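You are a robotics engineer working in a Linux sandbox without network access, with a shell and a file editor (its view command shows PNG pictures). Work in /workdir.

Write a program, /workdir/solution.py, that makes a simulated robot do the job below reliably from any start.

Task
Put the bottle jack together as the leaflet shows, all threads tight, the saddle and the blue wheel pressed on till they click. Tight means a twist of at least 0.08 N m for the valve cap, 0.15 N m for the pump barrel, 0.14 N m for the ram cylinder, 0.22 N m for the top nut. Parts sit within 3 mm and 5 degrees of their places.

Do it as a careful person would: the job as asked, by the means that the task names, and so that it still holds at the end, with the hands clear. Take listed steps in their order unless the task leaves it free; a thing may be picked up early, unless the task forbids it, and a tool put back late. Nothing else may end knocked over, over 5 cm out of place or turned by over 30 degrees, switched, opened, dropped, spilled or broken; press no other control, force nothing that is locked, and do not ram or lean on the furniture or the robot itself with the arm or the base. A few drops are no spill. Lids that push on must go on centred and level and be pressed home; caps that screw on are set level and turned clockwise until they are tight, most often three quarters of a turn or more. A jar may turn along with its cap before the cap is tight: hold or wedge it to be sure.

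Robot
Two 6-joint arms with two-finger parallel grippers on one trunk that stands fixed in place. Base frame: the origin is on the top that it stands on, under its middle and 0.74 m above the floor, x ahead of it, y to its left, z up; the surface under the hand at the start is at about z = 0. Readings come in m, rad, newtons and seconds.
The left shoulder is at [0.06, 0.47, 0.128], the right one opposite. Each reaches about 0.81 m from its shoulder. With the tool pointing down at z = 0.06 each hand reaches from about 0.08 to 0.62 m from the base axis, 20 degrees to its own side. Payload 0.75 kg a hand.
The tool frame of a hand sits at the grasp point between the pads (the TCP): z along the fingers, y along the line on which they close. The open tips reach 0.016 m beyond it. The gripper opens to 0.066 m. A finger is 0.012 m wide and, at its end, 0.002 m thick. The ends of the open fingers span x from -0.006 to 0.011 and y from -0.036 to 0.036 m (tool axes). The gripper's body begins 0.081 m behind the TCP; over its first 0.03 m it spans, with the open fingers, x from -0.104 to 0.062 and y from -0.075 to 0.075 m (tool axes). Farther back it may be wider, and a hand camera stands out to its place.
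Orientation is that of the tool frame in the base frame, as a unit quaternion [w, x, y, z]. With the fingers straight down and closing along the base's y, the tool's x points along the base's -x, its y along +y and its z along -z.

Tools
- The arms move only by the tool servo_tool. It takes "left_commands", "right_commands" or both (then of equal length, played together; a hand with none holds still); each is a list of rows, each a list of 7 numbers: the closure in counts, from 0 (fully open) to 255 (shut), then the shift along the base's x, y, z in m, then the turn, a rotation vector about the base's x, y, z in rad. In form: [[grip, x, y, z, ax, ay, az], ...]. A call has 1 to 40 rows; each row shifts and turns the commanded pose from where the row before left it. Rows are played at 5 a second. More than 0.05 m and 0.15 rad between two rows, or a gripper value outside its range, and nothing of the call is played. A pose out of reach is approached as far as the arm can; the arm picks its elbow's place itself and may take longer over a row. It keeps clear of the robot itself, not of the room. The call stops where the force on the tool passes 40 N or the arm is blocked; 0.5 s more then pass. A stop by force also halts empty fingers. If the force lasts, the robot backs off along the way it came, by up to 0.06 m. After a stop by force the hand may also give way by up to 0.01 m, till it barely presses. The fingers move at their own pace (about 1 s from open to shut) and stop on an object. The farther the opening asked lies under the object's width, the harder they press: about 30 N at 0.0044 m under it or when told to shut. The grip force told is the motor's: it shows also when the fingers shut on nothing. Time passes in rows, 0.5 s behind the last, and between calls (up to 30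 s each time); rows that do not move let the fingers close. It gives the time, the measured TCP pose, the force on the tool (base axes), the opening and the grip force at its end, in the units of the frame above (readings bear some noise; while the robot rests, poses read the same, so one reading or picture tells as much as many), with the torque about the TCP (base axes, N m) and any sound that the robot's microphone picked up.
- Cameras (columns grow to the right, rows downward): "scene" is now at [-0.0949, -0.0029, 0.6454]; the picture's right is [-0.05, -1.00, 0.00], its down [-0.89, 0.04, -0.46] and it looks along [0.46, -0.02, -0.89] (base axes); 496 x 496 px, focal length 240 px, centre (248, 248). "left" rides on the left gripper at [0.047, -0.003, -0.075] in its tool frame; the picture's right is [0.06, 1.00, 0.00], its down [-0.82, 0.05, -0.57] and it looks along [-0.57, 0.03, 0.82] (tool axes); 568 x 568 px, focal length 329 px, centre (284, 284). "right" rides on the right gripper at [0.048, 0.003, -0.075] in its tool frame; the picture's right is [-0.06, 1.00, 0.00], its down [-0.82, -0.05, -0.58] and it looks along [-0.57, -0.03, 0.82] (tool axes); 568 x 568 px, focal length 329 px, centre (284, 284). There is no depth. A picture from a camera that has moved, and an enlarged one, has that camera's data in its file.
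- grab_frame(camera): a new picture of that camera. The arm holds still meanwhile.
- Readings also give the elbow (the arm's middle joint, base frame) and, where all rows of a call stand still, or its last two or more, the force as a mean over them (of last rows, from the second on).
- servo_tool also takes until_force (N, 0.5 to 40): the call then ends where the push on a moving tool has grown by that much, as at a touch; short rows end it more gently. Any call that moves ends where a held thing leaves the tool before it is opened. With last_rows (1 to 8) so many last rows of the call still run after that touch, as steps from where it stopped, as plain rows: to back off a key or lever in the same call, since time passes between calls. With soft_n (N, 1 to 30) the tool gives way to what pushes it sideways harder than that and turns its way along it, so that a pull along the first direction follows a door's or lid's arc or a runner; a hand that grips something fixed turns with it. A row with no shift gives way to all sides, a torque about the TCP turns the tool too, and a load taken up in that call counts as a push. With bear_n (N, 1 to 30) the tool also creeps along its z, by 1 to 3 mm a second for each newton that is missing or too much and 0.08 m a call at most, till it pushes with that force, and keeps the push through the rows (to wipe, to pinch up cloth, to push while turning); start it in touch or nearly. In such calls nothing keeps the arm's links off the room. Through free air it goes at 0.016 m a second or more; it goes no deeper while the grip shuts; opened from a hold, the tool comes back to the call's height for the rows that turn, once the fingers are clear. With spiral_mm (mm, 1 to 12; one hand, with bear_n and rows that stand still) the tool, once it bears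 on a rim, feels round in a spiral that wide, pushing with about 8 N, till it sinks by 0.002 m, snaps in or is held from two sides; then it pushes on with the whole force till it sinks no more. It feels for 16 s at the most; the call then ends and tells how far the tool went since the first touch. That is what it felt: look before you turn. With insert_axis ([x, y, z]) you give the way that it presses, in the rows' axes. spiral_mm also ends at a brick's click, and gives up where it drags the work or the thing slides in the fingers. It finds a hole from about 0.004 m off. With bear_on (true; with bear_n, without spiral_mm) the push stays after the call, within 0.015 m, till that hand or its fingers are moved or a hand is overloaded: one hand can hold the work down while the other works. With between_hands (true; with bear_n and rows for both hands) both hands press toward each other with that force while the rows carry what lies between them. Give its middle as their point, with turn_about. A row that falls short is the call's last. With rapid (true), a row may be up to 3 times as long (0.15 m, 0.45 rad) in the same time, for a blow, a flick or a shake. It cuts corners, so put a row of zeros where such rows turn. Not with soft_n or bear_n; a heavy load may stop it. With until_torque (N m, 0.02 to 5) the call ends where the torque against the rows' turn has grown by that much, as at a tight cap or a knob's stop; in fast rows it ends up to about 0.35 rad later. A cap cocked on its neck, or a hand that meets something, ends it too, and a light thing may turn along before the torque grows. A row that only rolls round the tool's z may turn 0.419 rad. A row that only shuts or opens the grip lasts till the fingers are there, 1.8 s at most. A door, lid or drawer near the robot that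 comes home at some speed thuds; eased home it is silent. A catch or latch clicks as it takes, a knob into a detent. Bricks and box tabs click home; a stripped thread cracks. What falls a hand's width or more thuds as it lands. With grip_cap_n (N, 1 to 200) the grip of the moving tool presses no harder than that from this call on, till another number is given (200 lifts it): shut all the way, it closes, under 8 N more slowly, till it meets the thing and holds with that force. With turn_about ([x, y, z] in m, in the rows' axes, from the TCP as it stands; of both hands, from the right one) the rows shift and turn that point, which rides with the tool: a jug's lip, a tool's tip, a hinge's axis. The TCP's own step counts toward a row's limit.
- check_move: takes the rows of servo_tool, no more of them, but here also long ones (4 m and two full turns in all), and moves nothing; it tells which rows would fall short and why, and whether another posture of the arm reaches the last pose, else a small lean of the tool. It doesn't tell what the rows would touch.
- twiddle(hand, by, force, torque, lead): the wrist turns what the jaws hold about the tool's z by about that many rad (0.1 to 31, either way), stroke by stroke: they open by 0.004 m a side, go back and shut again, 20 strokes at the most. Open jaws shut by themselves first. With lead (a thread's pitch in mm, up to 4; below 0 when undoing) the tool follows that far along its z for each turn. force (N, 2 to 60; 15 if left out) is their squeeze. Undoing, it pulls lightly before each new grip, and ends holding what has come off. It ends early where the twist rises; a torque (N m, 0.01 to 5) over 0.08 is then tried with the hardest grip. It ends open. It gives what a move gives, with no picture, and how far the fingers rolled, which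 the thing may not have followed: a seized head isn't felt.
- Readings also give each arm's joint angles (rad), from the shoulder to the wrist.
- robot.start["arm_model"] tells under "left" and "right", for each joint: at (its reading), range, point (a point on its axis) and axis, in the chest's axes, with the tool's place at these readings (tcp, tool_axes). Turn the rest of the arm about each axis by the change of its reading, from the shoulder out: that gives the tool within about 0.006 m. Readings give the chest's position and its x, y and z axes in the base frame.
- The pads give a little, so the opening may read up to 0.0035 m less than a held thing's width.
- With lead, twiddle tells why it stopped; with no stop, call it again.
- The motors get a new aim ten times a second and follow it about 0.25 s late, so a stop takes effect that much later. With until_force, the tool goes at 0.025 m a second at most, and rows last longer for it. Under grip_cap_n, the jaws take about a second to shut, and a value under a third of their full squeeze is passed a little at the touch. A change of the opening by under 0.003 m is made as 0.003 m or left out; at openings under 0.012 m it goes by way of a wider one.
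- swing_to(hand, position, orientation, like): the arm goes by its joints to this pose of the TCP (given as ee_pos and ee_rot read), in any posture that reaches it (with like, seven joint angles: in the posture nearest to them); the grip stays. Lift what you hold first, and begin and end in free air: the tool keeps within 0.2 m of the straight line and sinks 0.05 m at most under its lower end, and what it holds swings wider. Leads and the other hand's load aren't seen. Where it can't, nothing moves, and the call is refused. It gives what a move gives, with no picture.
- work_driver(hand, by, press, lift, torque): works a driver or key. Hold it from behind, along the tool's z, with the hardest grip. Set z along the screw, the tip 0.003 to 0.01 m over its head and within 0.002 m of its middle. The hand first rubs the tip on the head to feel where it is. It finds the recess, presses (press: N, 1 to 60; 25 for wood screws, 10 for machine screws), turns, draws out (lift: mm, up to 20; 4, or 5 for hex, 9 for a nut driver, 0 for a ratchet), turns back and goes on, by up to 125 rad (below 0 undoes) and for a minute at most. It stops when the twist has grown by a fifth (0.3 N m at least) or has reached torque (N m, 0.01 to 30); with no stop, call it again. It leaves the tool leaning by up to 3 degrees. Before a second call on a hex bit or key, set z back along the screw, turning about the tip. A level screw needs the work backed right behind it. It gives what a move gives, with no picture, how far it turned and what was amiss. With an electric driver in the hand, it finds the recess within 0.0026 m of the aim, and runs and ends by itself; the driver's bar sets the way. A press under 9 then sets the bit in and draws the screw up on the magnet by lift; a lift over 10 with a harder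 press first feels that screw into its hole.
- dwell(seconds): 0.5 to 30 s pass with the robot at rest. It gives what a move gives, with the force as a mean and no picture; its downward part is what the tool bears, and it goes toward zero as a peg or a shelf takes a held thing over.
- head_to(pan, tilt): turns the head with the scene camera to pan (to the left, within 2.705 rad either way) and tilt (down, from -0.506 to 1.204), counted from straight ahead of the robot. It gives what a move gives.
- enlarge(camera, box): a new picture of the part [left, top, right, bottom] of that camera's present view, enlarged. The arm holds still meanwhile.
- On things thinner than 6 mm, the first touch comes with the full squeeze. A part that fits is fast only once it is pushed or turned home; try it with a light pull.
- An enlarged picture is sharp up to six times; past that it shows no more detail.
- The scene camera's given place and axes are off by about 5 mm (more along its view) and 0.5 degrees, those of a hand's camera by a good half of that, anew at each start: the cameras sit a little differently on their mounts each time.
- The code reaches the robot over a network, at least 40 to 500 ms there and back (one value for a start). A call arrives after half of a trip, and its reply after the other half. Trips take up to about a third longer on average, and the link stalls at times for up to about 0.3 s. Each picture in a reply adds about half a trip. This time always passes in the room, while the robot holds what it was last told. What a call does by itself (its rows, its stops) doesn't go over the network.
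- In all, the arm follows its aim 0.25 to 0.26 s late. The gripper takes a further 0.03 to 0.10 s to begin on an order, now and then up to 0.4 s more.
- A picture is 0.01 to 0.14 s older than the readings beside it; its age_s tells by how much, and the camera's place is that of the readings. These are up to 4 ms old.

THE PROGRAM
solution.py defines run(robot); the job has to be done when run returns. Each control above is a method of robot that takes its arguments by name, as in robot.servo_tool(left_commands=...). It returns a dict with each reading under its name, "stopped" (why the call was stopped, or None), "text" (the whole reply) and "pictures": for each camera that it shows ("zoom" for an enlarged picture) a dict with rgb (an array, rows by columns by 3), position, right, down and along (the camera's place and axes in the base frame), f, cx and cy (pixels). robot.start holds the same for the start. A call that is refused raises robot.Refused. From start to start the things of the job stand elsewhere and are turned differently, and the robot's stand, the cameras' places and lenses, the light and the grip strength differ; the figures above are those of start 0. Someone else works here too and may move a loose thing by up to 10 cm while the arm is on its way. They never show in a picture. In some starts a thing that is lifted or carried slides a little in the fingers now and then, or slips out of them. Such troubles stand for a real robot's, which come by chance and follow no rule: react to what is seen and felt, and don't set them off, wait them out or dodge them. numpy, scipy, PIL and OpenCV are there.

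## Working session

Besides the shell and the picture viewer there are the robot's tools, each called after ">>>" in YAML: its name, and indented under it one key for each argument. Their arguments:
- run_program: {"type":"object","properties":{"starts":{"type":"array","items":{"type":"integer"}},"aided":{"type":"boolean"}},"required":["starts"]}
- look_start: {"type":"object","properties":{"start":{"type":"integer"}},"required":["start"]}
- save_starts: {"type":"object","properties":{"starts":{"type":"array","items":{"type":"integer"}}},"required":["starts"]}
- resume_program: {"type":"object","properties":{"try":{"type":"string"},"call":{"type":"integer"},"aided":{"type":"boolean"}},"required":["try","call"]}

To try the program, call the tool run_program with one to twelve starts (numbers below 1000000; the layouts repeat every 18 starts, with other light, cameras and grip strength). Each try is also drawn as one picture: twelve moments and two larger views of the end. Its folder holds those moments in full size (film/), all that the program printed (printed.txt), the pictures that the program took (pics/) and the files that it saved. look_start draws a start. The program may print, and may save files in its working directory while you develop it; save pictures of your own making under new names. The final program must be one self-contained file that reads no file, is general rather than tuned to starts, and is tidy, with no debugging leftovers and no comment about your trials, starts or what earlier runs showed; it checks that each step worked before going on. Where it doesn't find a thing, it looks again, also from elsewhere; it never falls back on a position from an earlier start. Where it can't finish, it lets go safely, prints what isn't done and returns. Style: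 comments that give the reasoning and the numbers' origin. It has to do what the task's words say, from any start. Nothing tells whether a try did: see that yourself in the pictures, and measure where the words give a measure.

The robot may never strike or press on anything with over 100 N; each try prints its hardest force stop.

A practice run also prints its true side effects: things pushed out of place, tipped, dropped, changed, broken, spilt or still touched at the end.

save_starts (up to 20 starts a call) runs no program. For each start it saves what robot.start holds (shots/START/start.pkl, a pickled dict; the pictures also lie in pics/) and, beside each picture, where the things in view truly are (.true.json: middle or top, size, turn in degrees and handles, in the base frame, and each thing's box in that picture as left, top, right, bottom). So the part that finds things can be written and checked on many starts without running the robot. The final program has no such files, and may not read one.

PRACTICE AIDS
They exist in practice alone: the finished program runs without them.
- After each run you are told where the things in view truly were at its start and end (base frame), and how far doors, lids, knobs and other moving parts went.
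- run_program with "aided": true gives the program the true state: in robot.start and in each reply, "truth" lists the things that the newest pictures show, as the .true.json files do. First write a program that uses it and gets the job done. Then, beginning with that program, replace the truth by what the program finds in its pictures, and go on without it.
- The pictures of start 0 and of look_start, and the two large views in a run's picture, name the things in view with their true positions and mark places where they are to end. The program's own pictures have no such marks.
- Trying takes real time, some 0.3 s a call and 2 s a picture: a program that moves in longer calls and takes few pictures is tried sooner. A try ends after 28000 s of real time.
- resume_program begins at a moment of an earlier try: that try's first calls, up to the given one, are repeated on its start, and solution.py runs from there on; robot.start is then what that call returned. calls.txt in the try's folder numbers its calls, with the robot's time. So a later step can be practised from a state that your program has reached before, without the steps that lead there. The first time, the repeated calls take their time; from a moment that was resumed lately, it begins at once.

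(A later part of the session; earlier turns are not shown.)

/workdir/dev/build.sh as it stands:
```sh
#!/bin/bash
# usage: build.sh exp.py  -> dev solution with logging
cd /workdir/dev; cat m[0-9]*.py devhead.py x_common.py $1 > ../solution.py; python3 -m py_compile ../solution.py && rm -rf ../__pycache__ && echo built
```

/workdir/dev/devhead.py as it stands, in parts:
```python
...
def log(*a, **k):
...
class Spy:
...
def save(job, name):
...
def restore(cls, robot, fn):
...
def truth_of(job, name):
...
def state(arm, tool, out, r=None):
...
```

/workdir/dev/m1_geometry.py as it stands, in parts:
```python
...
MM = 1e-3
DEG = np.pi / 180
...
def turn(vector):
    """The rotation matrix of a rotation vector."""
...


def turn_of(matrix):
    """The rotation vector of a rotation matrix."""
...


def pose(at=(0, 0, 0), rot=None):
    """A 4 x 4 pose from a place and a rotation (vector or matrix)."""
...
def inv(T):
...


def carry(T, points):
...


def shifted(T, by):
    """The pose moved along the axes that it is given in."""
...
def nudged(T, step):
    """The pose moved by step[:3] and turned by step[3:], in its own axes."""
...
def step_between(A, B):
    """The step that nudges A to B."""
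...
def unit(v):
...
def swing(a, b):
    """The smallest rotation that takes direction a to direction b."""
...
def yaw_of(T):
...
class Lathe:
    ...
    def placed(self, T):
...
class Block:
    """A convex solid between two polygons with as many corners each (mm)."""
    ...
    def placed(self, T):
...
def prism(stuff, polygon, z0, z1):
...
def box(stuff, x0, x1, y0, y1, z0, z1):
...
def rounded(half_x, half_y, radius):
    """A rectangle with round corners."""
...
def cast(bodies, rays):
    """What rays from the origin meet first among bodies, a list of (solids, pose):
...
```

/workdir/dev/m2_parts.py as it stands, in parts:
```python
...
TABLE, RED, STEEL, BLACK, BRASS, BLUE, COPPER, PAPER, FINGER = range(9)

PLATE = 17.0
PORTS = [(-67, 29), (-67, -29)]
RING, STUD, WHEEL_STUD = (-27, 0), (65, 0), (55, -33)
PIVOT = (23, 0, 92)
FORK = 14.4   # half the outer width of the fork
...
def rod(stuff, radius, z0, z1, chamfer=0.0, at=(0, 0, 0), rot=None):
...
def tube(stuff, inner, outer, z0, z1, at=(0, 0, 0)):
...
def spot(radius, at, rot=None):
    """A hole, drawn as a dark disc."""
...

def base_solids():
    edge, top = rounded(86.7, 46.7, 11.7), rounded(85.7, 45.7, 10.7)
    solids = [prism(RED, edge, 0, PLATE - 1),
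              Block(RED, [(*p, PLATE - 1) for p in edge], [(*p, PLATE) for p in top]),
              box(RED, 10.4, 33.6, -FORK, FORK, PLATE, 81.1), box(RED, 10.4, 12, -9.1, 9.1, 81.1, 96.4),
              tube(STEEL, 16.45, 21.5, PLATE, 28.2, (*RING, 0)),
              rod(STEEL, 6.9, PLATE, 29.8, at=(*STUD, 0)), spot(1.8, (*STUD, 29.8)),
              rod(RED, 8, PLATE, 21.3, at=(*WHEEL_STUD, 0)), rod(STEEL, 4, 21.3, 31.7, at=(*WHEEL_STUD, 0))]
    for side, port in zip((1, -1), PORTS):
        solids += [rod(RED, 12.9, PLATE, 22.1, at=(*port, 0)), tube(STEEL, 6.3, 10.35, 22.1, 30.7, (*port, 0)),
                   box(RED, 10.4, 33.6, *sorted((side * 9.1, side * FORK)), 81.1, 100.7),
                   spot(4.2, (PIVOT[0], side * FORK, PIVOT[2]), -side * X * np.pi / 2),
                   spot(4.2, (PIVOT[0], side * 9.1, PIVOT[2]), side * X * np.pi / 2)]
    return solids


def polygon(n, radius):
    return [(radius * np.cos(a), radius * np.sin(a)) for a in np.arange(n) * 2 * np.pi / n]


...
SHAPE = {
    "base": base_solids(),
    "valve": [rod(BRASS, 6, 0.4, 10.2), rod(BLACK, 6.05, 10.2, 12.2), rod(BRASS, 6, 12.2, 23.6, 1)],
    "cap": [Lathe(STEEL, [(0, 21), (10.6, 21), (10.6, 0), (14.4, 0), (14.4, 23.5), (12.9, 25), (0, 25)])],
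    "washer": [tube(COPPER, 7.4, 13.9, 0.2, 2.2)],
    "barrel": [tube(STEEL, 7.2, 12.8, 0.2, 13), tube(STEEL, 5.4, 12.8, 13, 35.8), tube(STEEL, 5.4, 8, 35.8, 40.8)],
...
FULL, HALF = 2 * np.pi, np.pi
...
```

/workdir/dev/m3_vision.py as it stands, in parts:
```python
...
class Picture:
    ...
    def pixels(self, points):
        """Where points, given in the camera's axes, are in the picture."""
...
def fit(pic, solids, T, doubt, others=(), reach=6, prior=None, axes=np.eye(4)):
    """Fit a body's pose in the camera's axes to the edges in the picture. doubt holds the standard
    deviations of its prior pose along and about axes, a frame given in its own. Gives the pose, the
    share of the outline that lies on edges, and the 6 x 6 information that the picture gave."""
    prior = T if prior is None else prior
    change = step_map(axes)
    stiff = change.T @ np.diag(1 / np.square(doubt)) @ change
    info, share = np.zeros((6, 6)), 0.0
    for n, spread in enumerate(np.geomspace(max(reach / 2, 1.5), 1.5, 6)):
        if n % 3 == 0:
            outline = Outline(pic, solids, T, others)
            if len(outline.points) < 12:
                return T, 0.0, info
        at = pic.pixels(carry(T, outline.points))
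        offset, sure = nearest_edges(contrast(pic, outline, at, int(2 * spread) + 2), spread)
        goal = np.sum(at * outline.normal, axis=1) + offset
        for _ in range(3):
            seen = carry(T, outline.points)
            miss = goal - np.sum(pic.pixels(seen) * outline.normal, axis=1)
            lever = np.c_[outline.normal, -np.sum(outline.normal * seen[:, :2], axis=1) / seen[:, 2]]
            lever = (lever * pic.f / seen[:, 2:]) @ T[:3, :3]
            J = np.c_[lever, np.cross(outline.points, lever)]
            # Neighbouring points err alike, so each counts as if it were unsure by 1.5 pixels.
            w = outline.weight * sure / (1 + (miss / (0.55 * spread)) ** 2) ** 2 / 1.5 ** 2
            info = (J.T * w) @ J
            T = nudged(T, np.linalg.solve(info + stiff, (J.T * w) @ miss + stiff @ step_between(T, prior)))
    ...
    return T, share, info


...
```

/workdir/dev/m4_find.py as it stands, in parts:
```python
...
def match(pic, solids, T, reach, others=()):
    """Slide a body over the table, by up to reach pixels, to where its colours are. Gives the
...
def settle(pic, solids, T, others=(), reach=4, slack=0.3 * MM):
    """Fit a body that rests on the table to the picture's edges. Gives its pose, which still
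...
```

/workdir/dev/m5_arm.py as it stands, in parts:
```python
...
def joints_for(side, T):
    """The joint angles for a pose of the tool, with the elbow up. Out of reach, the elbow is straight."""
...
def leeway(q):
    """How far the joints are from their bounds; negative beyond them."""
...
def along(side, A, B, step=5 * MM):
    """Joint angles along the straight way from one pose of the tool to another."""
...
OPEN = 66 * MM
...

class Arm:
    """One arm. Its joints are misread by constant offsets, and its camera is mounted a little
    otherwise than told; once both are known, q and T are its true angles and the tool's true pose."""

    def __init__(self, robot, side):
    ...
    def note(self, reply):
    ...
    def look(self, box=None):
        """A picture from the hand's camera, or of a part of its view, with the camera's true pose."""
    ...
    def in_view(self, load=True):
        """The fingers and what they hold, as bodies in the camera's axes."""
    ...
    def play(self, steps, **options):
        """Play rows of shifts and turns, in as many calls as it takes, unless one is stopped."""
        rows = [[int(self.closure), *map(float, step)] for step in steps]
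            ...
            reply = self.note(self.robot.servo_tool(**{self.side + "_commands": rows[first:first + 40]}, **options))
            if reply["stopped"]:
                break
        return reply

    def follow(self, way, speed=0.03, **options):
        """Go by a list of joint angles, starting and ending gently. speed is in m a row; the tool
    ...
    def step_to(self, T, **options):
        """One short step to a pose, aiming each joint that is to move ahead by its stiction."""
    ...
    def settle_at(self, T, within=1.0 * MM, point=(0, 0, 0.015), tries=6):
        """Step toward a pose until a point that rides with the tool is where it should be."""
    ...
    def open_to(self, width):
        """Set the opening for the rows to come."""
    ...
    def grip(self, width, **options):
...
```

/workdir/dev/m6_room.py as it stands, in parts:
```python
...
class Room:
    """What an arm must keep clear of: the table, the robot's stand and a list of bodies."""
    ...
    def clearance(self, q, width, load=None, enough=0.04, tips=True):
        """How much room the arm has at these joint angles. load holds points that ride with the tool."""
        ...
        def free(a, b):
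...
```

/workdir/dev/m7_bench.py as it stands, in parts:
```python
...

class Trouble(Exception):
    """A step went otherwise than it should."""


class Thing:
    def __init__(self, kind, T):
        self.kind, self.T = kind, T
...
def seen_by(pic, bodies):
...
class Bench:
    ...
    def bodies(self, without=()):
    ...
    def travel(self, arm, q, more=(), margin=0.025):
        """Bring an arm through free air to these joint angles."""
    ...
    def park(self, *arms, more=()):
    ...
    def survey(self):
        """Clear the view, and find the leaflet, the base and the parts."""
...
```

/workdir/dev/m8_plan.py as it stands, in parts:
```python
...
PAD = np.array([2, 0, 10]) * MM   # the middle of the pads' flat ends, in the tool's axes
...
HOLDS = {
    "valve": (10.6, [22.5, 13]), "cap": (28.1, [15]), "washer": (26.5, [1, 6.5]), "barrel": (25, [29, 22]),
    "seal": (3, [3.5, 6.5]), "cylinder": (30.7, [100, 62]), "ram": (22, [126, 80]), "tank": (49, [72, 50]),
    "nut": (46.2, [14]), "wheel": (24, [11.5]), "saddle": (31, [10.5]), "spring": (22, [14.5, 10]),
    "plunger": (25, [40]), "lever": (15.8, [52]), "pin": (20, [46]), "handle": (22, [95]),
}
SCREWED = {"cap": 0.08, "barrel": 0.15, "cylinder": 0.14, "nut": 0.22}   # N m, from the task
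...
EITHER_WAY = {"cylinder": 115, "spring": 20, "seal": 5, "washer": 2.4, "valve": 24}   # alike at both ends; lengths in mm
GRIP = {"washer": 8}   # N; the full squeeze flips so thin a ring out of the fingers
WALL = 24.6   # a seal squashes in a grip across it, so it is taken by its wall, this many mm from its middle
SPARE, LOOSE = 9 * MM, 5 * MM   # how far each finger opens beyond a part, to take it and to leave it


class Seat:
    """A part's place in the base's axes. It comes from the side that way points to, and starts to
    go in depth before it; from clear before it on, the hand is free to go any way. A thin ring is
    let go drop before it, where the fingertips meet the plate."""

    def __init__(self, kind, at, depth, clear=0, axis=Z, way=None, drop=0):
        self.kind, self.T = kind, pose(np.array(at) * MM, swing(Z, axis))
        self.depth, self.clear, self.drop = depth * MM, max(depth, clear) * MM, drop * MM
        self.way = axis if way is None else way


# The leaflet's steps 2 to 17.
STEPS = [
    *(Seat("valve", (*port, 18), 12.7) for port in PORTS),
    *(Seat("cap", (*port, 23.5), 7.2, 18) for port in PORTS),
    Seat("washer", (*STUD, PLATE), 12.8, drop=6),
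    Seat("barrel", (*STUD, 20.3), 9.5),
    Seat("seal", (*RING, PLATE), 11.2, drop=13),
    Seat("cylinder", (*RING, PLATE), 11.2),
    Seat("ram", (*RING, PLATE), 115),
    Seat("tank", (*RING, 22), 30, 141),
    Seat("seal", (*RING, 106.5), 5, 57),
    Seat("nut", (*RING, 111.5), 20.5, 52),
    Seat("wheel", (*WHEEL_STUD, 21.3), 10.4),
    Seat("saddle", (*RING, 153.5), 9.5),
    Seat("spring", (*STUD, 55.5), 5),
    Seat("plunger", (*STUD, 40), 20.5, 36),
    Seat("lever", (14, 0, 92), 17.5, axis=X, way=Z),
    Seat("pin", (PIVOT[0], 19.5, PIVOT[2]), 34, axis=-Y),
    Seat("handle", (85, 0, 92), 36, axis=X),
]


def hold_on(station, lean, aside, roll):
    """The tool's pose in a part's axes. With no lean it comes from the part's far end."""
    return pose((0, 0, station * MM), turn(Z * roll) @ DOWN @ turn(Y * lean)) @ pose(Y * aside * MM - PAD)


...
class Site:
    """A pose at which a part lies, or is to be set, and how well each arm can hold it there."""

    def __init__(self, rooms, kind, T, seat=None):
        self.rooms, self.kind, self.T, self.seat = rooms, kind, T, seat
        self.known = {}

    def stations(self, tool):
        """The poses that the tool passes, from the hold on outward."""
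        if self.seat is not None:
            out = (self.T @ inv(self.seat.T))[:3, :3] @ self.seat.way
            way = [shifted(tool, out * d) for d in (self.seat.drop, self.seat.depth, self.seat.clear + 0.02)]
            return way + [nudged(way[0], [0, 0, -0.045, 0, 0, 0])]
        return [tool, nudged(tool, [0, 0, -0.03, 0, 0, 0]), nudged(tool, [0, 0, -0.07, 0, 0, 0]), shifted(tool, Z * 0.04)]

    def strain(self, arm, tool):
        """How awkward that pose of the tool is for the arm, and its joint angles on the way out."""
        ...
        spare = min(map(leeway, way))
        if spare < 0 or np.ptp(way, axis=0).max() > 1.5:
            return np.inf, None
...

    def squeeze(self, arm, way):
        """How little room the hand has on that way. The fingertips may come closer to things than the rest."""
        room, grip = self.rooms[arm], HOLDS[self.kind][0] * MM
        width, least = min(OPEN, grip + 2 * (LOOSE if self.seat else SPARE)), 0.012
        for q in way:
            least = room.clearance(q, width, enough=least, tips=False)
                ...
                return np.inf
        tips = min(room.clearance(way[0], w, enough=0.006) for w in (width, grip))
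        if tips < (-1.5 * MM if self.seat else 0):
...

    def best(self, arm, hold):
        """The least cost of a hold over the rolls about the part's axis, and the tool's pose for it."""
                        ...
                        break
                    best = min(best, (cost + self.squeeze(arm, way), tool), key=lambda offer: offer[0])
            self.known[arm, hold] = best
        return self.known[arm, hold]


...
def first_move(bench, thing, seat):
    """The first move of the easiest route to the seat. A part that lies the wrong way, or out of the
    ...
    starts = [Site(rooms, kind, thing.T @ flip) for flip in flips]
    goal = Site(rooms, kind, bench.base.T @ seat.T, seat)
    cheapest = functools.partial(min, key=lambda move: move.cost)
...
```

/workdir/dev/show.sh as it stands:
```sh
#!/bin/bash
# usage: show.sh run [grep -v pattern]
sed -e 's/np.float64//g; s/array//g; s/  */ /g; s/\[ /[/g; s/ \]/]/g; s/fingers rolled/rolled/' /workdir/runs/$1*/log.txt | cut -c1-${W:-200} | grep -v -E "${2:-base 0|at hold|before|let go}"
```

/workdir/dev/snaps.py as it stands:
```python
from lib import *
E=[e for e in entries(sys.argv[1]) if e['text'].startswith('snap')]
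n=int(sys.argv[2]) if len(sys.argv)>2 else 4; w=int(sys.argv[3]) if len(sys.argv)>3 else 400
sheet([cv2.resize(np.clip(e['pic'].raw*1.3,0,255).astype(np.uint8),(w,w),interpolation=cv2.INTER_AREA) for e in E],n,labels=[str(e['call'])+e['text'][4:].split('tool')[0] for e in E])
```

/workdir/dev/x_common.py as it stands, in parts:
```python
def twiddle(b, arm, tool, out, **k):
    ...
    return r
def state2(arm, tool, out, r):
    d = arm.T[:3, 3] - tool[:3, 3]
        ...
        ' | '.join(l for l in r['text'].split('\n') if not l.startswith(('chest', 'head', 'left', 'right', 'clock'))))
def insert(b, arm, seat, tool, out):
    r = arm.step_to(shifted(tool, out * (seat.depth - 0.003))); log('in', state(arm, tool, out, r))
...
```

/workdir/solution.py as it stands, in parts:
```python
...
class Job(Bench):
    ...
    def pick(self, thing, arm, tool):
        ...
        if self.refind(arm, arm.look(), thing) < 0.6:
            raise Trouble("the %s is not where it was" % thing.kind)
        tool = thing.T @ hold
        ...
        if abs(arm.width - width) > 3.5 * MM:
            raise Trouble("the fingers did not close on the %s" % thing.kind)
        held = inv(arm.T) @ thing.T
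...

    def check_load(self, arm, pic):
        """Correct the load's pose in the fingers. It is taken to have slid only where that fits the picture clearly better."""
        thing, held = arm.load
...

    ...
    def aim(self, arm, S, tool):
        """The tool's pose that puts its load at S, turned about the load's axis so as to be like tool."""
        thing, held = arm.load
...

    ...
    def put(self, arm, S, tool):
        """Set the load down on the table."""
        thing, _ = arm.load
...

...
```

```bash
cd /workdir/dev; export OMP_NUM_THREADS=1; ./show.sh 025; python3 snaps.py 025 3 400
```

```text
[295] snap over tool [-29.35 0.69 51.86] w 47.0 [1.6 -4.5 0.] [([-25.0, -2.0, 30.0], 2)]
[297] snap bear 10 tool [-27.34 2.56 38.05] w 47.0 [0.01 0.11 7.92] [([-24.0, -1.0, 21.0], 0)]
[299] snap bear 10 tool [-27.34 2.66 38.05] w 47.0 [-0.53 1.56 11.75] [([-24.0, -1.0, 21.0], 0)]
[301] snap bear 15 tool [-27.24 2.65 37.94] w 47.0 [-1.06 2.62 16.08] [([-24.0, -1.0, 21.0], 0)]
[303] snap bear 20 tool [-27.14 2.85 38.03] w 47.4 [-1.8 4.14 20.92] [([-24.0, -1.0, 21.0], 0)]
[305] snap up tool [-29.98 1.45 45.99] w 47.0 [-0.5 -0.7 -4.] [([-24.0, -1.0, 21.0], 0)]
```

```bash
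cd /workdir/dev
W=170 ./show.sh 017 | sed -n '/twiddle/p' | head -9; W=170 ./show.sh 018 | sed -n '/twiddle/p' | tail -4; cat x_step.py | tail -22
```

```text
[120] twiddle [6.28, 20, 0.11199999999999999, 1.5] left -4.0 side [-0.14 2.41] rot 149 F [2.19 -2.29 1.77] w 65.5 rolled: 6.283 | strokes: 3 224.000
[126] twiddle [6.28, 20, 0.11199999999999999, 1.5] left -4.9 side [2.75 5.02] rot -31 F [1.55 1.78 1.75] w 64.0 rolled: 6.283 | strokes: 4 272.400
[132] twiddle [6.28, 20, 0.11199999999999999, 1.5] left -0.9 side [2.09 -1.9] rot -33 F [-0.28 0.85 0.82] w 65.9 rolled: 6.266 | strokes: 5 | stopped: the twist at the wr
[175] twiddle [6.28, 20, 0.11199999999999999, 1.5] left -0.5 side [-3.39 2.85] rot 149 F [2.22 -3.37 -0.15] w 65.9 rolled: 6.283 | strokes: 3 421.700
[181] twiddle [6.28, 20, 0.11199999999999999, 1.5] left -4.7 side [1. 0.31] rot 149 F [-1.35 2.3 0.22] w 65.9 rolled: 6.283 | strokes: 3 459.900
[186] twiddle [6.28, 20, 0.11199999999999999, 1.5] left -4.3 side [-0.11 0.89] rot 98 F [0.82 -2.46 -0.15] w 65.5 rolled: 6.283 | strokes: 4 506.200
[192] twiddle [6.28, 20, 0.11199999999999999, 1.5] left -4.7 side [0.4 0.5] rot -5 F [0.29 -0.33 0.54] w 65.5 rolled: 0.192 | strokes: 2 | stopped: the twist at the wrist
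[199] twiddle [1.0, 20, 0.112, 1.5] left -1.9 side [-0.5 0.86] rot -29 F [0.16 -0.24 0.68] w 42.9 rolled: 0.0 | strokes: 2 | stopped: the twist at the wrist rose to the t
[205] twiddle [1.0, 20, 0.16, 1.5] left -2.0 side [-0.19 1.08] rot -28 F [0.06 0.03 0.3] w 42.9 rolled: 0.0 | strokes: 2 | stopped: the twist at the wrist rose to the tor
[465] twiddle [0.56, 20, 0.21, 1.5] left 0.6 side [-0.17 -0.78] rot 16 F [-0.5 1.18 -0.41] w 38.5 rolled: 0.559 | strokes: 1 1105.800
[469] twiddle [0.56, 20, 0.21, 1.5] left 0.2 side [0.21 -0.27] rot 16 F [-1.85 3.74 -0.98] w 38.5 rolled: 0.559 | strokes: 1 1115.500
[471] twiddle [0.56, 20, 0.21, 1.5] left -1.4 side [-0.38 0.54] rot 28 F [-1.67 3.94 -1.02] w 38.9 rolled: 0.559 | strokes: 2 1132.800
[476] twiddle [0.56, 20, 0.21, 1.5] left 0.3 side [1.01 -0.57] rot -10 F [1.46 -3.2 0.68] w 38.5 rolled: 0.0 | strokes: 2 | stopped: the twist at the wrist rose to the to
        arm.grip(HOLDS[kind][0] * MM + 0.012) if k == 0 else arm.open_to(HOLDS[kind][0] * MM + 0.012)
        arm.settle_at(first, 1.2 * MM, tries=4)
        r = twiddle(b, arm, centred, out, by=stroke, force=20, torque=SCREWED[kind] * 1.4, lead=1.5)
        if kind != 'barrel' or k % 5 == 0: log(truth_of(b, kind))
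        if 'stopped' in r['text']: break
    log(truth_of(b, kind))
    return centred, first


def run(robot):
    robot = Spy(robot)
    b = restore(Job, robot, '/workdir/runs/017_start3/state_3.pkl')
    for n in range(4, 10):
        seat = STEPS[n]
        t, arm, tool, out = b.fetch(seat)
        insert(b, arm, seat, tool, out)
        if t.kind in SCREWED:
            centred, first = screw(b, arm, seat, tool, out)
            arm.open_to(HOLDS[t.kind][0] * MM + 0.012); arm.settle_at(centred, 3 * MM, tries=1)
        b.let_go(arm)
        after(b, arm, t, seat)
        save(b, str(n))
```

```bash
cd /workdir/dev; python3 - <<'E'
import re
def sub(fn, a, b, n=1):
    s=open(fn).read(); assert s.count(a)>=1, (fn,a); open(fn,'w').write(s.replace(a,b) if n==0 else s.replace(a,b,n))
# depth-aware weights
sub('m3_vision.py','''            # Neighbouring points err alike, so each counts as if it were unsure by 1.5 pixels.
            w = outline.weight * sure / (1 + (miss / (0.55 * spread)) ** 2) ** 2 / 1.5 ** 2
''','''            # Neighbouring points err alike, so each counts as if it were unsure by 1.3 pixels and 0.3 mm.
            unsure = 1.3 ** 2 + (0.3 * MM * pic.f / seen[:, 2]) ** 2
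            w = outline.weight * sure / (1 + (miss / (0.55 * spread)) ** 2) ** 2 / unsure
''')
# Trouble moves up; lost loads
sub('m7_bench.py','''class Trouble(Exception):
    """A step went otherwise than it should."""


''','')
sub('m5_arm.py','''class Arm:
''','''class Trouble(Exception):
    """A step went otherwise than it should."""


class Arm:
''')
sub('m5_arm.py','''            if reply["stopped"]:
                break
        return reply
''','''            if self.load and self.closure == 255 and self.width < MM:
                (thing, held), self.load = self.load, None
                thing.T = self.T @ held
                raise Trouble("the %s slipped out of the fingers" % thing.kind)
            if reply["stopped"]:
                raise Trouble("the %s arm was %s" % (self.side, reply["stopped"]))
        return reply
''')
sub('m5_arm.py','''        """Play rows of shifts and turns, in as many calls as it takes, unless one is stopped."""''','''        """Play rows of shifts and turns, in as many calls as it takes."""''')
s=open('m8_plan.py').read()
s=s.replace('"washer": (26.5, [1, 6.5])','"washer": (26.5, [1.5])').replace('"seal": (3, [3.5, 6.5])','"seal": (3, [4])')
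s=s.replace('GRIP = {"washer": 8}   # N; the full squeeze flips so thin a ring out of the fingers\n','')
a=s.index('class Seat:'); b=s.index('def hold_on')
s=s[:a]+'''class Seat:
    """A part's place in the base's axes. It comes from the side that way points to, and starts to
    go in depth before it; from clear before it on, the hand is free to go any way. A light push
    leaves it short of its place by the length of a thread or a catch, or, for a thin ring, by what
    the fingertips stand out."""

    def __init__(self, kind, at, depth, clear=0, short=0, axis=Z, way=None):
        self.kind, self.T = kind, pose(np.array(at) * MM, swing(Z, axis))
        self.depth, self.clear, self.short = depth * MM, max(depth, clear) * MM, short * MM
        self.way = axis if way is None else way


# The leaflet's steps 2 to 17.
STEPS = [
    *(Seat("valve", (*port, 18), 12.7) for port in PORTS),
    *(Seat("cap", (*port, 23.5), 7.2, 18, short=4.5) for port in PORTS),
    Seat("washer", (*STUD, PLATE + 0.5), 12.3, short=5),
    Seat("barrel", (*STUD, 20.3), 9.5, short=4.5),
    Seat("seal", (*RING, PLATE + 1), 13, short=13),
    Seat("cylinder", (*RING, PLATE), 11.2, short=4.5),
    Seat("ram", (*RING, PLATE), 115),
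    Seat("tank", (*RING, 22), 30, 141),
    Seat("seal", (*RING, 106.5), 36, 57, short=36),
    Seat("nut", (*RING, 111.5), 20.5, 52, short=4.5),
    Seat("wheel", (*WHEEL_STUD, 21.3), 10.4, short=3),
    Seat("saddle", (*RING, 153.5), 9.5, short=3),
    Seat("spring", (*STUD, 55.5), 5),
    Seat("plunger", (*STUD, 40), 20.5, 36),
    Seat("lever", (14, 0, 92), 17.5, axis=X, way=Z),
    Seat("pin", (PIVOT[0], 19.5, PIVOT[2]), 34, axis=-Y),
    Seat("handle", (85, 0, 92), 36, axis=X),
]


'''+s[b:]
s=s.replace('''    def __init__(self, rooms, kind, T, seat=None):
        self.rooms, self.kind, self.T, self.seat = rooms, kind, T, seat
        self.known = {}
''','''    def __init__(self, rooms, kind, T, seat=None, base=None):
        self.rooms, self.kind, self.T, self.seat, self.base = rooms, kind, T, seat, base
        self.width = HOLDS[kind][0] * MM
        self.known = {}
''')
s=s.replace('''            out = (self.T @ inv(self.seat.T))[:3, :3] @ self.seat.way
            way = [shifted(tool, out * d) for d in (self.seat.drop, self.seat.depth, self.seat.clear + 0.02)]
            return way + [nudged(way[0], [0, 0, -0.045, 0, 0, 0])]
''','''            out = self.base.T[:3, :3] @ self.seat.way
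            last = 0 if self.kind in SCREWED or self.kind in CLICKED else self.seat.short
            way = [shifted(tool, out * d) for d in (last, self.seat.depth, self.seat.clear + 0.02)]
            turns = (-0.5, 0.5) if self.kind in SCREWED else ()
            return (way + [nudged(way[0], [0, 0, -0.045, 0, 0, 0])]
                    + [nudged(way[0], [0, 0, 0, 0, 0, share * stroke(self.kind)]) for share in turns])
''')
s=s.replace('''        room, grip = self.rooms[arm], HOLDS[self.kind][0] * MM
        width, least = min(OPEN, grip + 2 * (LOOSE if self.seat else SPARE)), 0.012
''','''        room, least = self.rooms[arm], 0.012
        width = opening(self.width, self.seat)
''')
s=s.replace("for w in (width, grip))","for w in (width, self.width))")
s=s.replace('''    def best(self, arm, hold):''','''    def blindness(self, arm, tool):
        """How badly the hand's camera sees the base when the part is about to go in."""
        if self.seat is None:
            return 0
        camera = self.stations(tool)[1] @ arm.mount
        far = cast([(self.base.solids, inv(camera) @ self.base.T)], SIGHTS)[0]
        near = np.mean(far < 0.07)
        return 2 * near + max(0, 0.5 - 1.5 * (np.mean(far < np.inf) - near))

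    def best(self, arm, hold):''')
s=s.replace('''                    best = min(best, (cost + self.squeeze(arm, way), tool), key=lambda offer: offer[0])
''','''                    cost += self.blindness(arm, tool)
                    if cost < best[0]:
                        best = min(best, (cost + self.squeeze(arm, way), tool), key=lambda offer: offer[0])
''')
s=s.replace("goal = Site(rooms, kind, bench.base.T @ seat.T, seat)","goal = Site(rooms, kind, bench.base.T @ seat.T, seat, bench.base)")
s=s.replace('''SPARE, LOOSE = 9 * MM, 5 * MM   # how far each finger opens beyond a part, to take it and to leave it
''','''CLICKED = ("wheel", "saddle")
# Lines of sight over the part of a hand's picture that the fingers leave free.
SIGHTS = unit([(x, y, 1) for x in np.linspace(-0.75, 0.75, 9) for y in np.linspace(-0.75, -0.05, 5)])


def opening(width, leaving):
    """How far the fingers open to take or to leave a part. Inside a seal there is little room."""
    return min(OPEN, width + (0.018 if not leaving else 0.004 if width < 0.006 else 0.01))


def stroke(kind):
    """By how much the hand turns to and fro when it screws; beside the barrel the post is in the way."""
    return 0.56 if kind == "barrel" else np.pi / 3
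''')
s=s.replace("if spare < 0 or np.ptp(way, axis=0).max() > 1.5:","if spare < 0 or np.abs(way - way[0]).max() > 1.5:")
open('m8_plan.py','w').write(s)
E
cat > m9_job.py <<'E'


# ---------------------------------------------------------------- the job

STILL = np.zeros(6)
SPRINGINESS = 0.87 * MM   # how far the aim lies beyond a touch for each newton
TIPS = np.array([3, 0, 16.6]) * MM   # the middle between the fingertips, in the tool's axes


def drawn_back(tool, by):
    return nudged(tool, [0, 0, -by, 0, 0, 0])


class Job(Bench):

    def other(self, arm):
        return next(other for other in self.arms.values() if other is not arm)

    # ------------------------------------------------------------ looking with the hand

    def refind(self, arm, thing, reach=0.025):
        """Correct a loose thing's pose from a picture by the hand."""
        pic, solids = arm.look(), SHAPE[thing.kind]
        others = seen_by(pic, self.bodies(without=[thing])) + arm.in_view()
        far = np.linalg.norm(thing.centre - pic.T[:3, 3])
        T = match(pic, solids, thing.T, reach * pic.f / far, others)[1]
        for reach in (12, 5):
            T, score = settle(pic, solids, T, others, reach)
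        log("refind", thing.kind, score, (T - thing.T)[:3, 3] * 1e3, turn_of(T @ inv(thing.T))[2] / DEG, pic=pic, kind=thing.kind, T=T, width=arm.width, mount=arm.mount)
        if score < 0.6:
            raise Trouble("the %s is not where it was" % thing.kind)
        thing.T = T

    def check_load(self, arm, pic):
        """Correct the load's pose in the fingers. It is taken to have slid only where that fits the picture clearly better."""
        thing, held = arm.load
        prior, pads, fingers = inv(arm.mount) @ held, inv(held) @ pose(PAD), arm.in_view(load=False)
        trials = []
        for doubt, reaches in (([0.7 * MM, 0.4 * MM, 0.7 * MM, 0.3 * DEG, 0.5 * DEG, 0.3 * DEG], (6, 4)),
                               ([3 * MM, 0.7 * MM, 3 * MM, 1 * DEG, 6 * DEG, 1 * DEG], (20, 10, 4))):
            T = prior
            for reach in reaches:
                T, share, _ = fit(pic, SHAPE[thing.kind], T, doubt, fingers, reach, prior, pads)
            trials.append((share, arm.mount @ T))
        share, seen = trials[1] if trials[1][0] > trials[0][0] + 0.08 else trials[0]
        log("load", thing.kind, arm.width * 1e3, *[(round(s, 2), step_between(pose(PAD), T @ pads) * ([1e3] * 3 + [1 / DEG] * 3)) for s, T in trials], pic=pic, kind=thing.kind, held=held, seen=seen, mount=arm.mount, width=arm.width)
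        arm.load = thing, seen
        return share

    def check_base(self, arm, pic):
        """Correct the base's place. Gives its pose as seen from here, which takes in what the arm's own is still off by."""
        others = seen_by(pic, self.bodies(without=[self.base])) + arm.in_view()
        T = prior = inv(pic.T) @ self.base.T
        for reach in (12, 5):
            T, share, _ = fit(pic, self.base.solids, T, [4 * MM, 4 * MM, 1.5 * MM, 0.3 * DEG, 0.3 * DEG, 2 * DEG], others, reach, prior)
        seen = pic.T @ T
        log("base", share, step_between(self.base.T, seen) * ([1e3] * 3 + [1 / DEG] * 3), pic=pic, Tc=T, mount=arm.mount, width=arm.width, n=len(self.base.fitted))
        if share < 0.4:
            return self.base.T
        self.base.T = pose([*seen[:2, 3], 0], Z * yaw_of(seen))
        return seen

    def check_seated(self, arm, seat):
        """Look whether the part is in its place."""
        pic = arm.look()
        base = inv(pic.T) @ self.check_base(arm, pic)
        others = [(self.base.solids, base)] + arm.in_view()
        T = prior = base @ seat.T
        for reach in (10, 4):
            T, share, _ = fit(pic, SHAPE[seat.kind], T, [0.5 * MM, 0.5 * MM, 3 * MM, 1 * DEG, 1 * DEG, 20 * DEG], others, reach, prior)
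        log("seated", seat.kind, share, step_between(prior, T) * ([1e3] * 3 + [1 / DEG] * 3), truth_of(self, seat.kind), pic=pic, Tc=T, base=base, kind=seat.kind, mount=arm.mount, width=arm.width)

    # ------------------------------------------------------------ taking and leaving

    def pick(self, thing, arm, tool):
        width = HOLDS[thing.kind][0] * MM
        hold = inv(thing.T) @ tool
        self.park(self.other(arm))
        arm.open_to(opening(width, False))
        self.travel(arm, self.lookout(arm, thing, tool))
        self.refind(arm, thing)
        tool = thing.T @ hold
        if np.linalg.norm(turn_of(inv(tool) @ arm.T)) > 10 * DEG:
            self.travel(arm, joints_for(arm.side, drawn_back(tool, 0.07)))
        arm.follow(along(arm.side, arm.T, drawn_back(tool, 0.025)), speed=0.015)
        arm.settle_at(drawn_back(tool, 0.025), 2.5 * MM)
        arm.settle_at(tool, 0.8 * MM)
        log("at hold", step_between(tool, arm.T) * 1e3)
        arm.grip(0)
        log("gripped", arm.width * 1e3, step_between(tool, arm.T) * 1e3)
        if abs(arm.width - width) > min(3.5 * MM, 0.7 * width):
            raise Trouble("the fingers did not close on the %s" % thing.kind)
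        held = inv(arm.T) @ thing.T
        # The fingers have brought it into the middle between them.
        arm.load = thing, shifted(held, -Y * carry(held, carry(hold, PAD))[1])
        self.loose.remove(thing)
        # The first millimetres go slowly and straight, off the washer's peg and clear of the neighbours.
        start = arm.T
        for height in (0.006, 0.013):
            arm.step_to(shifted(start, Z * height))
        arm.follow(along(arm.side, arm.T, shifted(start, Z * 0.045)), speed=0.012)

    def lookout(self, arm, thing, tool):
        """Joint angles from which to look at a thing before it is taken: on the way in, unless the
        view would be too flat from there to tell where it lies."""
        before, room = drawn_back(tool, 0.07), self.room(arm)
        if unit(thing.centre - (before @ arm.mount)[:3, 3])[2] > -0.7:
            for lean in (0, 0.3, -0.3, 0.6, -0.6):
                rot = turn(tool[:3, 1] * lean) @ swing(tool[:3, 2], -Z) @ tool[:3, :3]
                q = joints_for(arm.side, pose(thing.centre - rot @ carry(arm.mount, [0, -0.04, 0.19]), rot))
                if leeway(q) > 0 and room.clearance(q, OPEN) > 0.015:
                    return q
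        return joints_for(arm.side, before)

    def aim(self, arm, S, tool):
        """The tool's pose that puts its load at S, turned about the load's axis so as to be like tool."""
        thing, held = arm.load
        spin = yaw_of(inv(S) @ tool @ held)
        if thing.kind == "lever":
            spin = np.round(spin / HALF) * HALF
        return S @ pose(rot=Z * spin) @ inv(held)

    def bear(self, arm, way, force, seconds=1.0, **options):
        return arm.play([STILL] * round(seconds * 5), bear_n=force, insert_axis=[float(v) for v in way], **options)

    def ease(self, arm, way=-Z):
        """Take the push off, so that the hand doesn't lurch when it opens."""
        push = -arm.force @ way
        if push > 2:
            arm.play([np.r_[-way * push * SPRINGINESS, 0, 0, 0]])

    def let_go(self, arm, way=-Z, back=0.045):
        self.ease(arm, way)
        if arm.load:
            arm.grip(opening(arm.width, True))
        arm.load = None
        log("let go", arm.T[:3, 3] * 1e3, arm.force)
        arm.follow(along(arm.side, arm.T, drawn_back(arm.T, back)), speed=0.015)

    def put(self, arm, S, tool):
        """Set the load down on the table."""
        thing, _ = arm.load
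        self.travel(arm, joints_for(arm.side, shifted(self.aim(arm, S, tool), Z * 0.04)))
        self.check_load(arm, arm.look())
        tool = self.aim(arm, S, tool)
        arm.follow(along(arm.side, arm.T, shifted(tool, Z * 0.012)), speed=0.012)
        arm.settle_at(shifted(tool, Z * 0.003), 1.5 * MM)
        r = self.bear(arm, -Z, 2, 1.4)
        log("put", state(arm, tool, Z, r))
        thing.T = shifted(S, ((arm.T @ arm.load[1])[:3, 3] - S[:3, 3]) * [1, 1, 0])
        self.let_go(arm)
        self.loose.append(thing)

    def fetch(self, seat):
        """Take a part for that seat, by way of the table if need be. Gives the arm, and its tool's pose at the seat."""
        thing = min((t for t in self.loose if t.kind == seat.kind), key=lambda t: np.linalg.norm(t.centre - self.base.centre))
        while True:
            move = first_move(self, thing, seat)
            log("plan", seat.kind, move.cost, move.arm.side, "tilts", [round(np.arccos(np.clip(-T[2, 2], -1, 1)) / DEG) for T in (move.take, move.leave)], "to", move.goal.T[:3, 3] * 1e3, "cam", (inv(self.base.T) @ move.leave)[:2, 0], "hold", carry(inv(move.start.T) @ move.take, PAD) * 1e3)
            thing.T = move.start.T
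            self.pick(thing, move.arm, move.take)
            if move.goal.seat:
                return move.arm, move.leave
            self.put(move.arm, move.goal.T, move.leave)

    # ------------------------------------------------------------ fitting

    def bring(self, arm, seat, tool):
        """Bring the load to just before its seat. Gives the tool's pose with it seated."""
        out = self.base.T[:3, :3] @ seat.way
        self.travel(arm, joints_for(arm.side, shifted(self.aim(arm, self.base.T @ seat.T, tool), out * (seat.clear + 0.02))))
        for back in (seat.clear + 0.006, seat.depth + 0.003):
            pic = arm.look()
            self.check_load(arm, pic)
            tool = self.aim(arm, self.check_base(arm, pic) @ seat.T, tool)
            self.slide(arm, shifted(tool, out * back), out)
            log("before", back * 1e3, state(arm, shifted(tool, out * back), out))
        return tool

    def slide(self, arm, goal, out):
        """Go to a pose on the way in, in short steps that each take out what the last one strayed by."""
        for back in np.arange((arm.T - goal)[:3, 3] @ out - 0.02, 0.004, -0.015):
            arm.step_to(shifted(goal, out * back))
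        arm.settle_at(goal, 0.6 * MM, arm.load[1][:3, 3])

    def push_in(self, arm, seat, tool):
        """Push the load in lightly. Where it catches on a rim, feel round for the way in."""
        out, end = self.base.T[:3, :3] @ seat.way, arm.load[1][:3, 3]

        def left():
            return (carry(arm.T, end) - carry(tool, end)) @ out

        arm.step_to(shifted(tool, out * (seat.depth - 0.003)))
        log("in", state(arm, tool, out))
        for spiral in (0, 3):
            if spiral:
                r = self.bear(arm, -out, 8, spiral_mm=spiral)
                log("spiral", state(arm, tool, out, r))
            was = np.inf
            while left() < was - 0.5 * MM:
                was = left()
                r = self.bear(arm, -out, 4, min(4, 1 + max(0, was - seat.short) / 0.016))
                log("bear", state(arm, tool, out, r))
            if left() < seat.short + 2.5 * MM:
                return
        raise Trouble("the %s does not go in" % seat.kind)

    def screw(self, arm, seat, tool):
        """Turn the load till it is tight. The threads have three turns of 1.5 mm."""
        kind, width = seat.kind, arm.width
        axis = carry(self.base.T, seat.T[:3, 3])
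        # The hand goes back to the part's axis each time, as it wanders while it works.
        centred = shifted(tool, (axis - carry(tool, [0.5 * MM, 0, 0])) * [1, 1, 0] + Z * 1.5 * MM)
        by = stroke(kind) * (1 if kind == "barrel" else 2.9)
        self.ease(arm)
        arm.grip(width + 0.012)
        arm.load = None
        for n in range(int(30 / by)):
            arm.open_to(width + 0.012)
            arm.settle_at(nudged(centred, [0, 0, 0, 0, 0, -stroke(kind) / 2]), 1.2 * MM, tries=4)
            reply = arm.note(self.robot.twiddle(hand=arm.side, by=by, force=20, torque=1.5 * SCREWED[kind], lead=1.5))
            if kind != "barrel" or n % 8 == 0 or "stopped" in reply["text"]: log("twiddle", n, state2(arm, centred, Z, reply))
            if "rose to the torque" in reply["text"]:
                arm.open_to(width + 0.012)
                arm.settle_at(centred, 3 * MM, tries=1)
                return
        raise Trouble("the %s does not get tight" % kind)

    def click(self, arm, seat, tool):
        """Press the load on till it clicks, which takes up to 25 N."""
        for force in (12, 20, 28):
            reply = self.bear(arm, -Z, force, 2.4)
            log("press", force, state(arm, tool, Z, reply))
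            if "click" in reply["text"]:
                return
        raise Trouble("the %s does not click" % seat.kind)

    def press_seal(self, arm, seat):
        """The seal lies on its spigot. Close the fingers round it to centre it, and press it down with both tips."""
        site = Site({arm: self.room(arm)}, "seal", self.base.T @ seat.T, Seat("seal", seat.T[:3, 3] / MM, 20), self.base)
        site.width = 0.056
        cost, tool = site.best(arm, (10, 0, 0))
        log("press seal", cost, (inv(self.base.T) @ tool)[:2, 0])
        arm.open_to(OPEN)
        self.travel(arm, joints_for(arm.side, drawn_back(tool, 0.045)))
        self.check_seated(arm, seat)
        S = self.base.T @ seat.T
        tool = shifted(tool, S[:3, 3] - carry(tool, TIPS))
        arm.settle_at(shifted(tool, Z * 0.002), 0.8 * MM)
        arm.grip(0.053)
        arm.grip(0.062)
        arm.step_to(shifted(tool, Z * 0.022))
        arm.grip(0.047)
        arm.settle_at(shifted(tool, Z * 0.019), 0.6 * MM)
        self.check_seated(arm, seat)
        for force in (10, 14):
            self.bear(arm, -Z, force, 3)
            log("pressed", (arm.T - tool)[:3, 3] * 1e3, arm.force)
            if (arm.T - tool)[2, 3] < 7 * MM:
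                return self.let_go(arm)
        raise Trouble("the seal does not go down")

    def fit_part(self, seat):
        arm, tool = self.fetch(seat)
        tool = self.bring(arm, seat, tool)
        if seat.kind == "seal":
            arm.step_to(shifted(tool, Z * seat.short))
        else:
            self.push_in(arm, seat, tool)
        if seat.kind in SCREWED:
            self.screw(arm, seat, tool)
        if seat.kind in CLICKED:
            self.click(arm, seat, tool)
        self.let_go(arm, -self.base.T[:3, :3] @ seat.way)
        if seat.kind == "seal":
            self.press_seal(arm, seat)
        self.check_seated(arm, seat)
        self.base.fitted += [solid.placed(seat.T) for solid in SHAPE[seat.kind]]
E
python3 - <<'E'
s=open('/workdir/dev/x_common.py').read()
a=s.index('def state2'); b=s.index('def insert')
open('/workdir/dev/devhead.py','a').write(s[a:b])
open('/workdir/dev/x_common.py','w').write('')
E
cat > mk.sh <<'E'
#!/bin/bash
# usage: mk.sh statefile|fresh first last  -> dev solution doing STEPS[first:last]
cd /workdir/dev
if [ "$1" = fresh ]; then init="b = Job(robot); b.survey(); save(b, 'cal')"; else init="b = restore(Job, robot, '/workdir/runs/$1')"; fi
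cat > x_steps.py <<F


def run(robot):
    robot = Spy(robot)
    $init
    $4
    try:
        for n in range($2, $3):
            b.fit_part(STEPS[n])
            save(b, str(n))
    except Trouble as t:
        log('TROUBLE', t); print(t); save(b, 'trouble')
F
./build.sh x_steps.py
E
chmod +x mk.sh; ./mk.sh 017_start3/state_3.pkl 4 10
```

```text
built
```

>>> resume_program:
  try: "017_start3"
  call: 223
  aided: true

```text
start 3: the program ran to its end; ended at 649 s after 33 calls; force stops 0; side effects: none; picture: runs/026_start3/film.png
truly, at the start (base frame, m): jack base middle [0.279, 0.058, 0.051], turned -90.0 degrees; check valve middle [0.366, 0.176, 0.012], turned -30.0 degrees; copper washer middle [0.428, 0.322, 0.017], turned -96.0 degrees; return spring middle [0.36, -0.166, 0.01], turned -20.0 degrees; pump plunger middle [0.474, 0.128, 0.021], turned -127.0 degrees; tank seal middle [0.461, 0.458, 0.019], turned -96.0 degrees; tank seal middle [0.452, 0.378, 0.019], turned -96.0 degrees; jack ram middle [0.52, -0.152, 0.073], turned -67.0 degrees; oil tank middle [0.351, 0.475, 0.045], turned -175.0 degrees; pump lever middle [0.332, -0.095, 0.009], turned -26.0 degrees; pivot pin middle [0.462, 0.024, 0.01], turned 169.0 degrees; jack handle middle [0.338, -0.255, 0.011], turned 33.0 degrees; valve cap middle [0.312, 0.394, 0.013], turned 166.0 degrees; valve cap middle [0.265, 0.199, 0.013], turned 84.0 degrees; pump barrel middle [0.449, -0.07, 0.013], turned -138.0 degrees; ram cylinder middle [0.118, 0.239, 0.015], turned 104.0 degrees
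truly, at the end (base frame, m): jack base middle [0.28, 0.055, 0.051], turned -90.0 degrees; copper washer middle [0.279, -0.009, 0.019], turned 28.0 degrees; return spring middle [0.36, -0.166, 0.01], turned -20.0 degrees; tank seal middle [0.461, 0.458, 0.019], turned -96.0 degrees; jack ram middle [0.52, -0.152, 0.073], turned -67.0 degrees; oil tank middle [0.351, 0.475, 0.045], turned -175.0 degrees; pump lever middle [0.332, -0.095, 0.009], turned -26.0 degrees; jack handle middle [0.338, -0.255, 0.011], turned 33.0 degrees; valve cap middle [0.251, 0.122, 0.036], turned 61.0 degrees; valve cap middle [0.309, 0.122, 0.036], turned 61.0 degrees; ram cylinder middle [0.118, 0.239, 0.015], turned 104.0 degrees; top nut middle [0.214, 0.294, 0.013], turned -81.0 degrees; jack saddle middle [0.177, 0.043, 0.008], turned -84.0 degrees; release wheel middle [0.444, -0.275, 0.009], turned 81.0 degrees; leaflet middle [0.634, 0.1, 0.133], turned -90.0 degrees; parts board middle [0.452, 0.376, 0.015], turned -96.0 degrees
no way to bring the barrel to its place
```

```bash
cd /workdir/dev; ./show.sh 026 'at hold|let go'
```

```text
[223] plan washer 0.662 left tilts [0, 0] to [281.37 -5.99 17.5] cam [1. -0.] hold [0. -0. 1.5]
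[225] refind washer 0.963 [-6.41 3.79 0.] -1.463
[231] gripped 26.300 [-0.42 -0.46 0.42 1.49 -2.13 3.15]
[236] load washer 26.300 ((0.49), ([-0.35, -0.38, -0.02, 0.01, 0.05, -0.])) ((0.69), ([-0.84, -0.57, 2.09, 0.09, 4.83, -0.01]))
[236] base 0.564 [1.7 1.17 -0.45 -0.13 -0.3 -0.31]
[241] before 18.300 left 0.1 side [0.52 -0.28 0.] tilt [-0.09 -0.07 0.11] F [0. 0.9 -1.9] w 26.3 
[242] load washer 26.300 ((0.66), ([-0.04, -0.04, 0.14, 0.01, 0.02, -0.])) ((0.69), ([1.19, 0.03, -1.13, 0.17, -1.7 , -0.01]))
[242] base 0.645 [-0.18 -0.3 -0.44 -0.13 -0.52 0.06]
[248] before 15.300 left 0.8 side [0.26 0.4 0.] tilt [-0.08 -0.1 0.02] F [3.2 -7.3 -0.2] w 26.3 
[249] in left 11.6 side [0.29 0.06 0.] tilt [0.08 0.22 0.02] F [0.7 -1.1 2.1] w 26.3 
[250] bear left 2.7 side [1.06 0.7 0.] tilt [0.17 0.3 0.18] F [0.56 -1.09 4.52] w 26.3 
[251] bear left 2.7 side [1.09 0.72 0.] tilt [0.25 0.22 0.09] F [-0.71 1.66 6.] w 26.3 
[255] base 0.611 [0.05 0.16 -0.06 -0.07 -0.52 -0.05]
[256] seated washer 0.553 [-0.03 -0.02 0.33 -0.05 0.02 3.69] [([64.0, -1.0, 19.0], 0, 28.0)]
[256] saved 4
[256] TROUBLE no way to bring the barrel to its place
[256] saved trouble
```

```bash
cd /workdir/dev; export OMP_NUM_THREADS=1; python3 - <<'E'
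s=open('m2_parts.py').read()
a=s.index('def base_solids'); b=s.index('def polygon')
s=s[:a]+'''def base_solids():
    edge, top = rounded(86.7, 46.7, 11.7), rounded(85.7, 45.7, 10.7)
    solids = [prism(RED, edge, 1, PLATE - 1),
              Block(RED, [(*p, PLATE - 1) for p in edge], [(*p, PLATE) for p in top]),
              box(RED, 10.4, 33.6, -FORK, FORK, PLATE, 82.1), box(RED, 10.4, 12, -9.1, 9.1, 82.1, 97.4),
              tube(STEEL, 16.45, 21.5, PLATE, 29.2, (*RING, 0)),
              rod(STEEL, 6.9, PLATE, 30.8, at=(*STUD, 0)), spot(1.8, (*STUD, 30.8)),
              rod(RED, 8, PLATE, 22.3, at=(*WHEEL_STUD, 0)), rod(STEEL, 4, 22.3, 32.7, at=(*WHEEL_STUD, 0))]
    for side, port in zip((1, -1), PORTS):
        solids += [rod(RED, 12.9, PLATE, 23.1, at=(*port, 0)), tube(STEEL, 6.3, 10.35, 23.1, 31.7, (*port, 0)),
                   box(RED, 10.4, 33.6, *sorted((side * 9.1, side * FORK)), 82.1, 101.7),
                   spot(4.2, (PIVOT[0], side * FORK, PIVOT[2]), -side * X * np.pi / 2),
                   spot(4.2, (PIVOT[0], side * 9.1, PIVOT[2]), side * X * np.pi / 2)]
    return solids


'''+s[b:]
s=s.replace('PLATE = 17.0','PLATE = 18.0').replace('PIVOT = (23, 0, 92)','PIVOT = (23, 0, 93)')
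open('m2_parts.py','w').write(s)
s=open('m8_plan.py').read()
a=s.index('STEPS = ['); b=s.index('def hold_on')
s=s[:a]+'''STEPS = [
    *(Seat("valve", (*port, PLATE), 13.7) for port in PORTS),
    *(Seat("cap", (*port, 23.5), 8.2, 18, short=4.5) for port in PORTS),
    Seat("washer", (*STUD, PLATE), 12.8, short=5),
    Seat("barrel", (*STUD, 20.3), 10.5, short=4.5),
    Seat("seal", (*RING, PLATE), 14, short=14),
    Seat("cylinder", (*RING, PLATE), 11.2, short=4.5),
    Seat("ram", (*RING, PLATE), 115),
    Seat("tank", (*RING, 23), 30, 141),
    Seat("seal", (*RING, 107.5), 36, 57, short=36),
    Seat("nut", (*RING, 112.5), 20.5, 52, short=4.5),
    Seat("wheel", (*WHEEL_STUD, 22.3), 10.4, short=3),
    Seat("saddle", (*RING, 154.5), 9.5, short=3),
    Seat("spring", (*STUD, 56), 5),
    Seat("plunger", (*STUD, 40.5), 20.5, 36),
    Seat("lever", (14, 0, PIVOT[2]), 17.5, axis=X, way=Z),
    Seat("pin", (PIVOT[0], 19.5, PIVOT[2]), 34, axis=-Y),
    Seat("handle", (85, 0, PIVOT[2]), 36, axis=X),
]


'''+s[b:]
open('m8_plan.py','w').write(s)
E
cat > /tmp/t4.py <<'E'
import sys; sys.path.insert(0,'/workdir/dev')
from lib import *
b=restore(Job,None,'/workdir/runs/026_start3/state_4.pkl')
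seat=STEPS[5]
rooms={a:Room(a.side,b.bodies()) for a in b.arms.values()}
g=Site(rooms,'barrel',b.base.T@seat.T,seat,b.base)
for a in rooms:
  for roll in (0,np.pi):
    tool=g.T@hold_on(29,0,0,roll)
    c,way=g.strain(a,tool); print(a.side,roll,c, None if way is None else [round(rooms[a].clearance(q,0.035,tips=False)*1e3,1) for q in way], g.blindness(a,tool))
E
python3 /tmp/t4.py
```

```text
left 0 0.012914392329389365 [np.float64(6.8), np.float64(7.6), np.float64(15.1), np.float64(18.0), np.float64(-0.6), np.float64(-0.6)] 0.8333333333333333
left 3.141592653589793 inf None 0.16666666666666669
right 0 inf None 0.6777777777777777
right 3.141592653589793 0.013478379096857169 [np.float64(6.6), np.float64(6.6), np.float64(12.2), np.float64(16.9), np.float64(-0.6), np.float64(-0.6)] 0.16666666666666669
```

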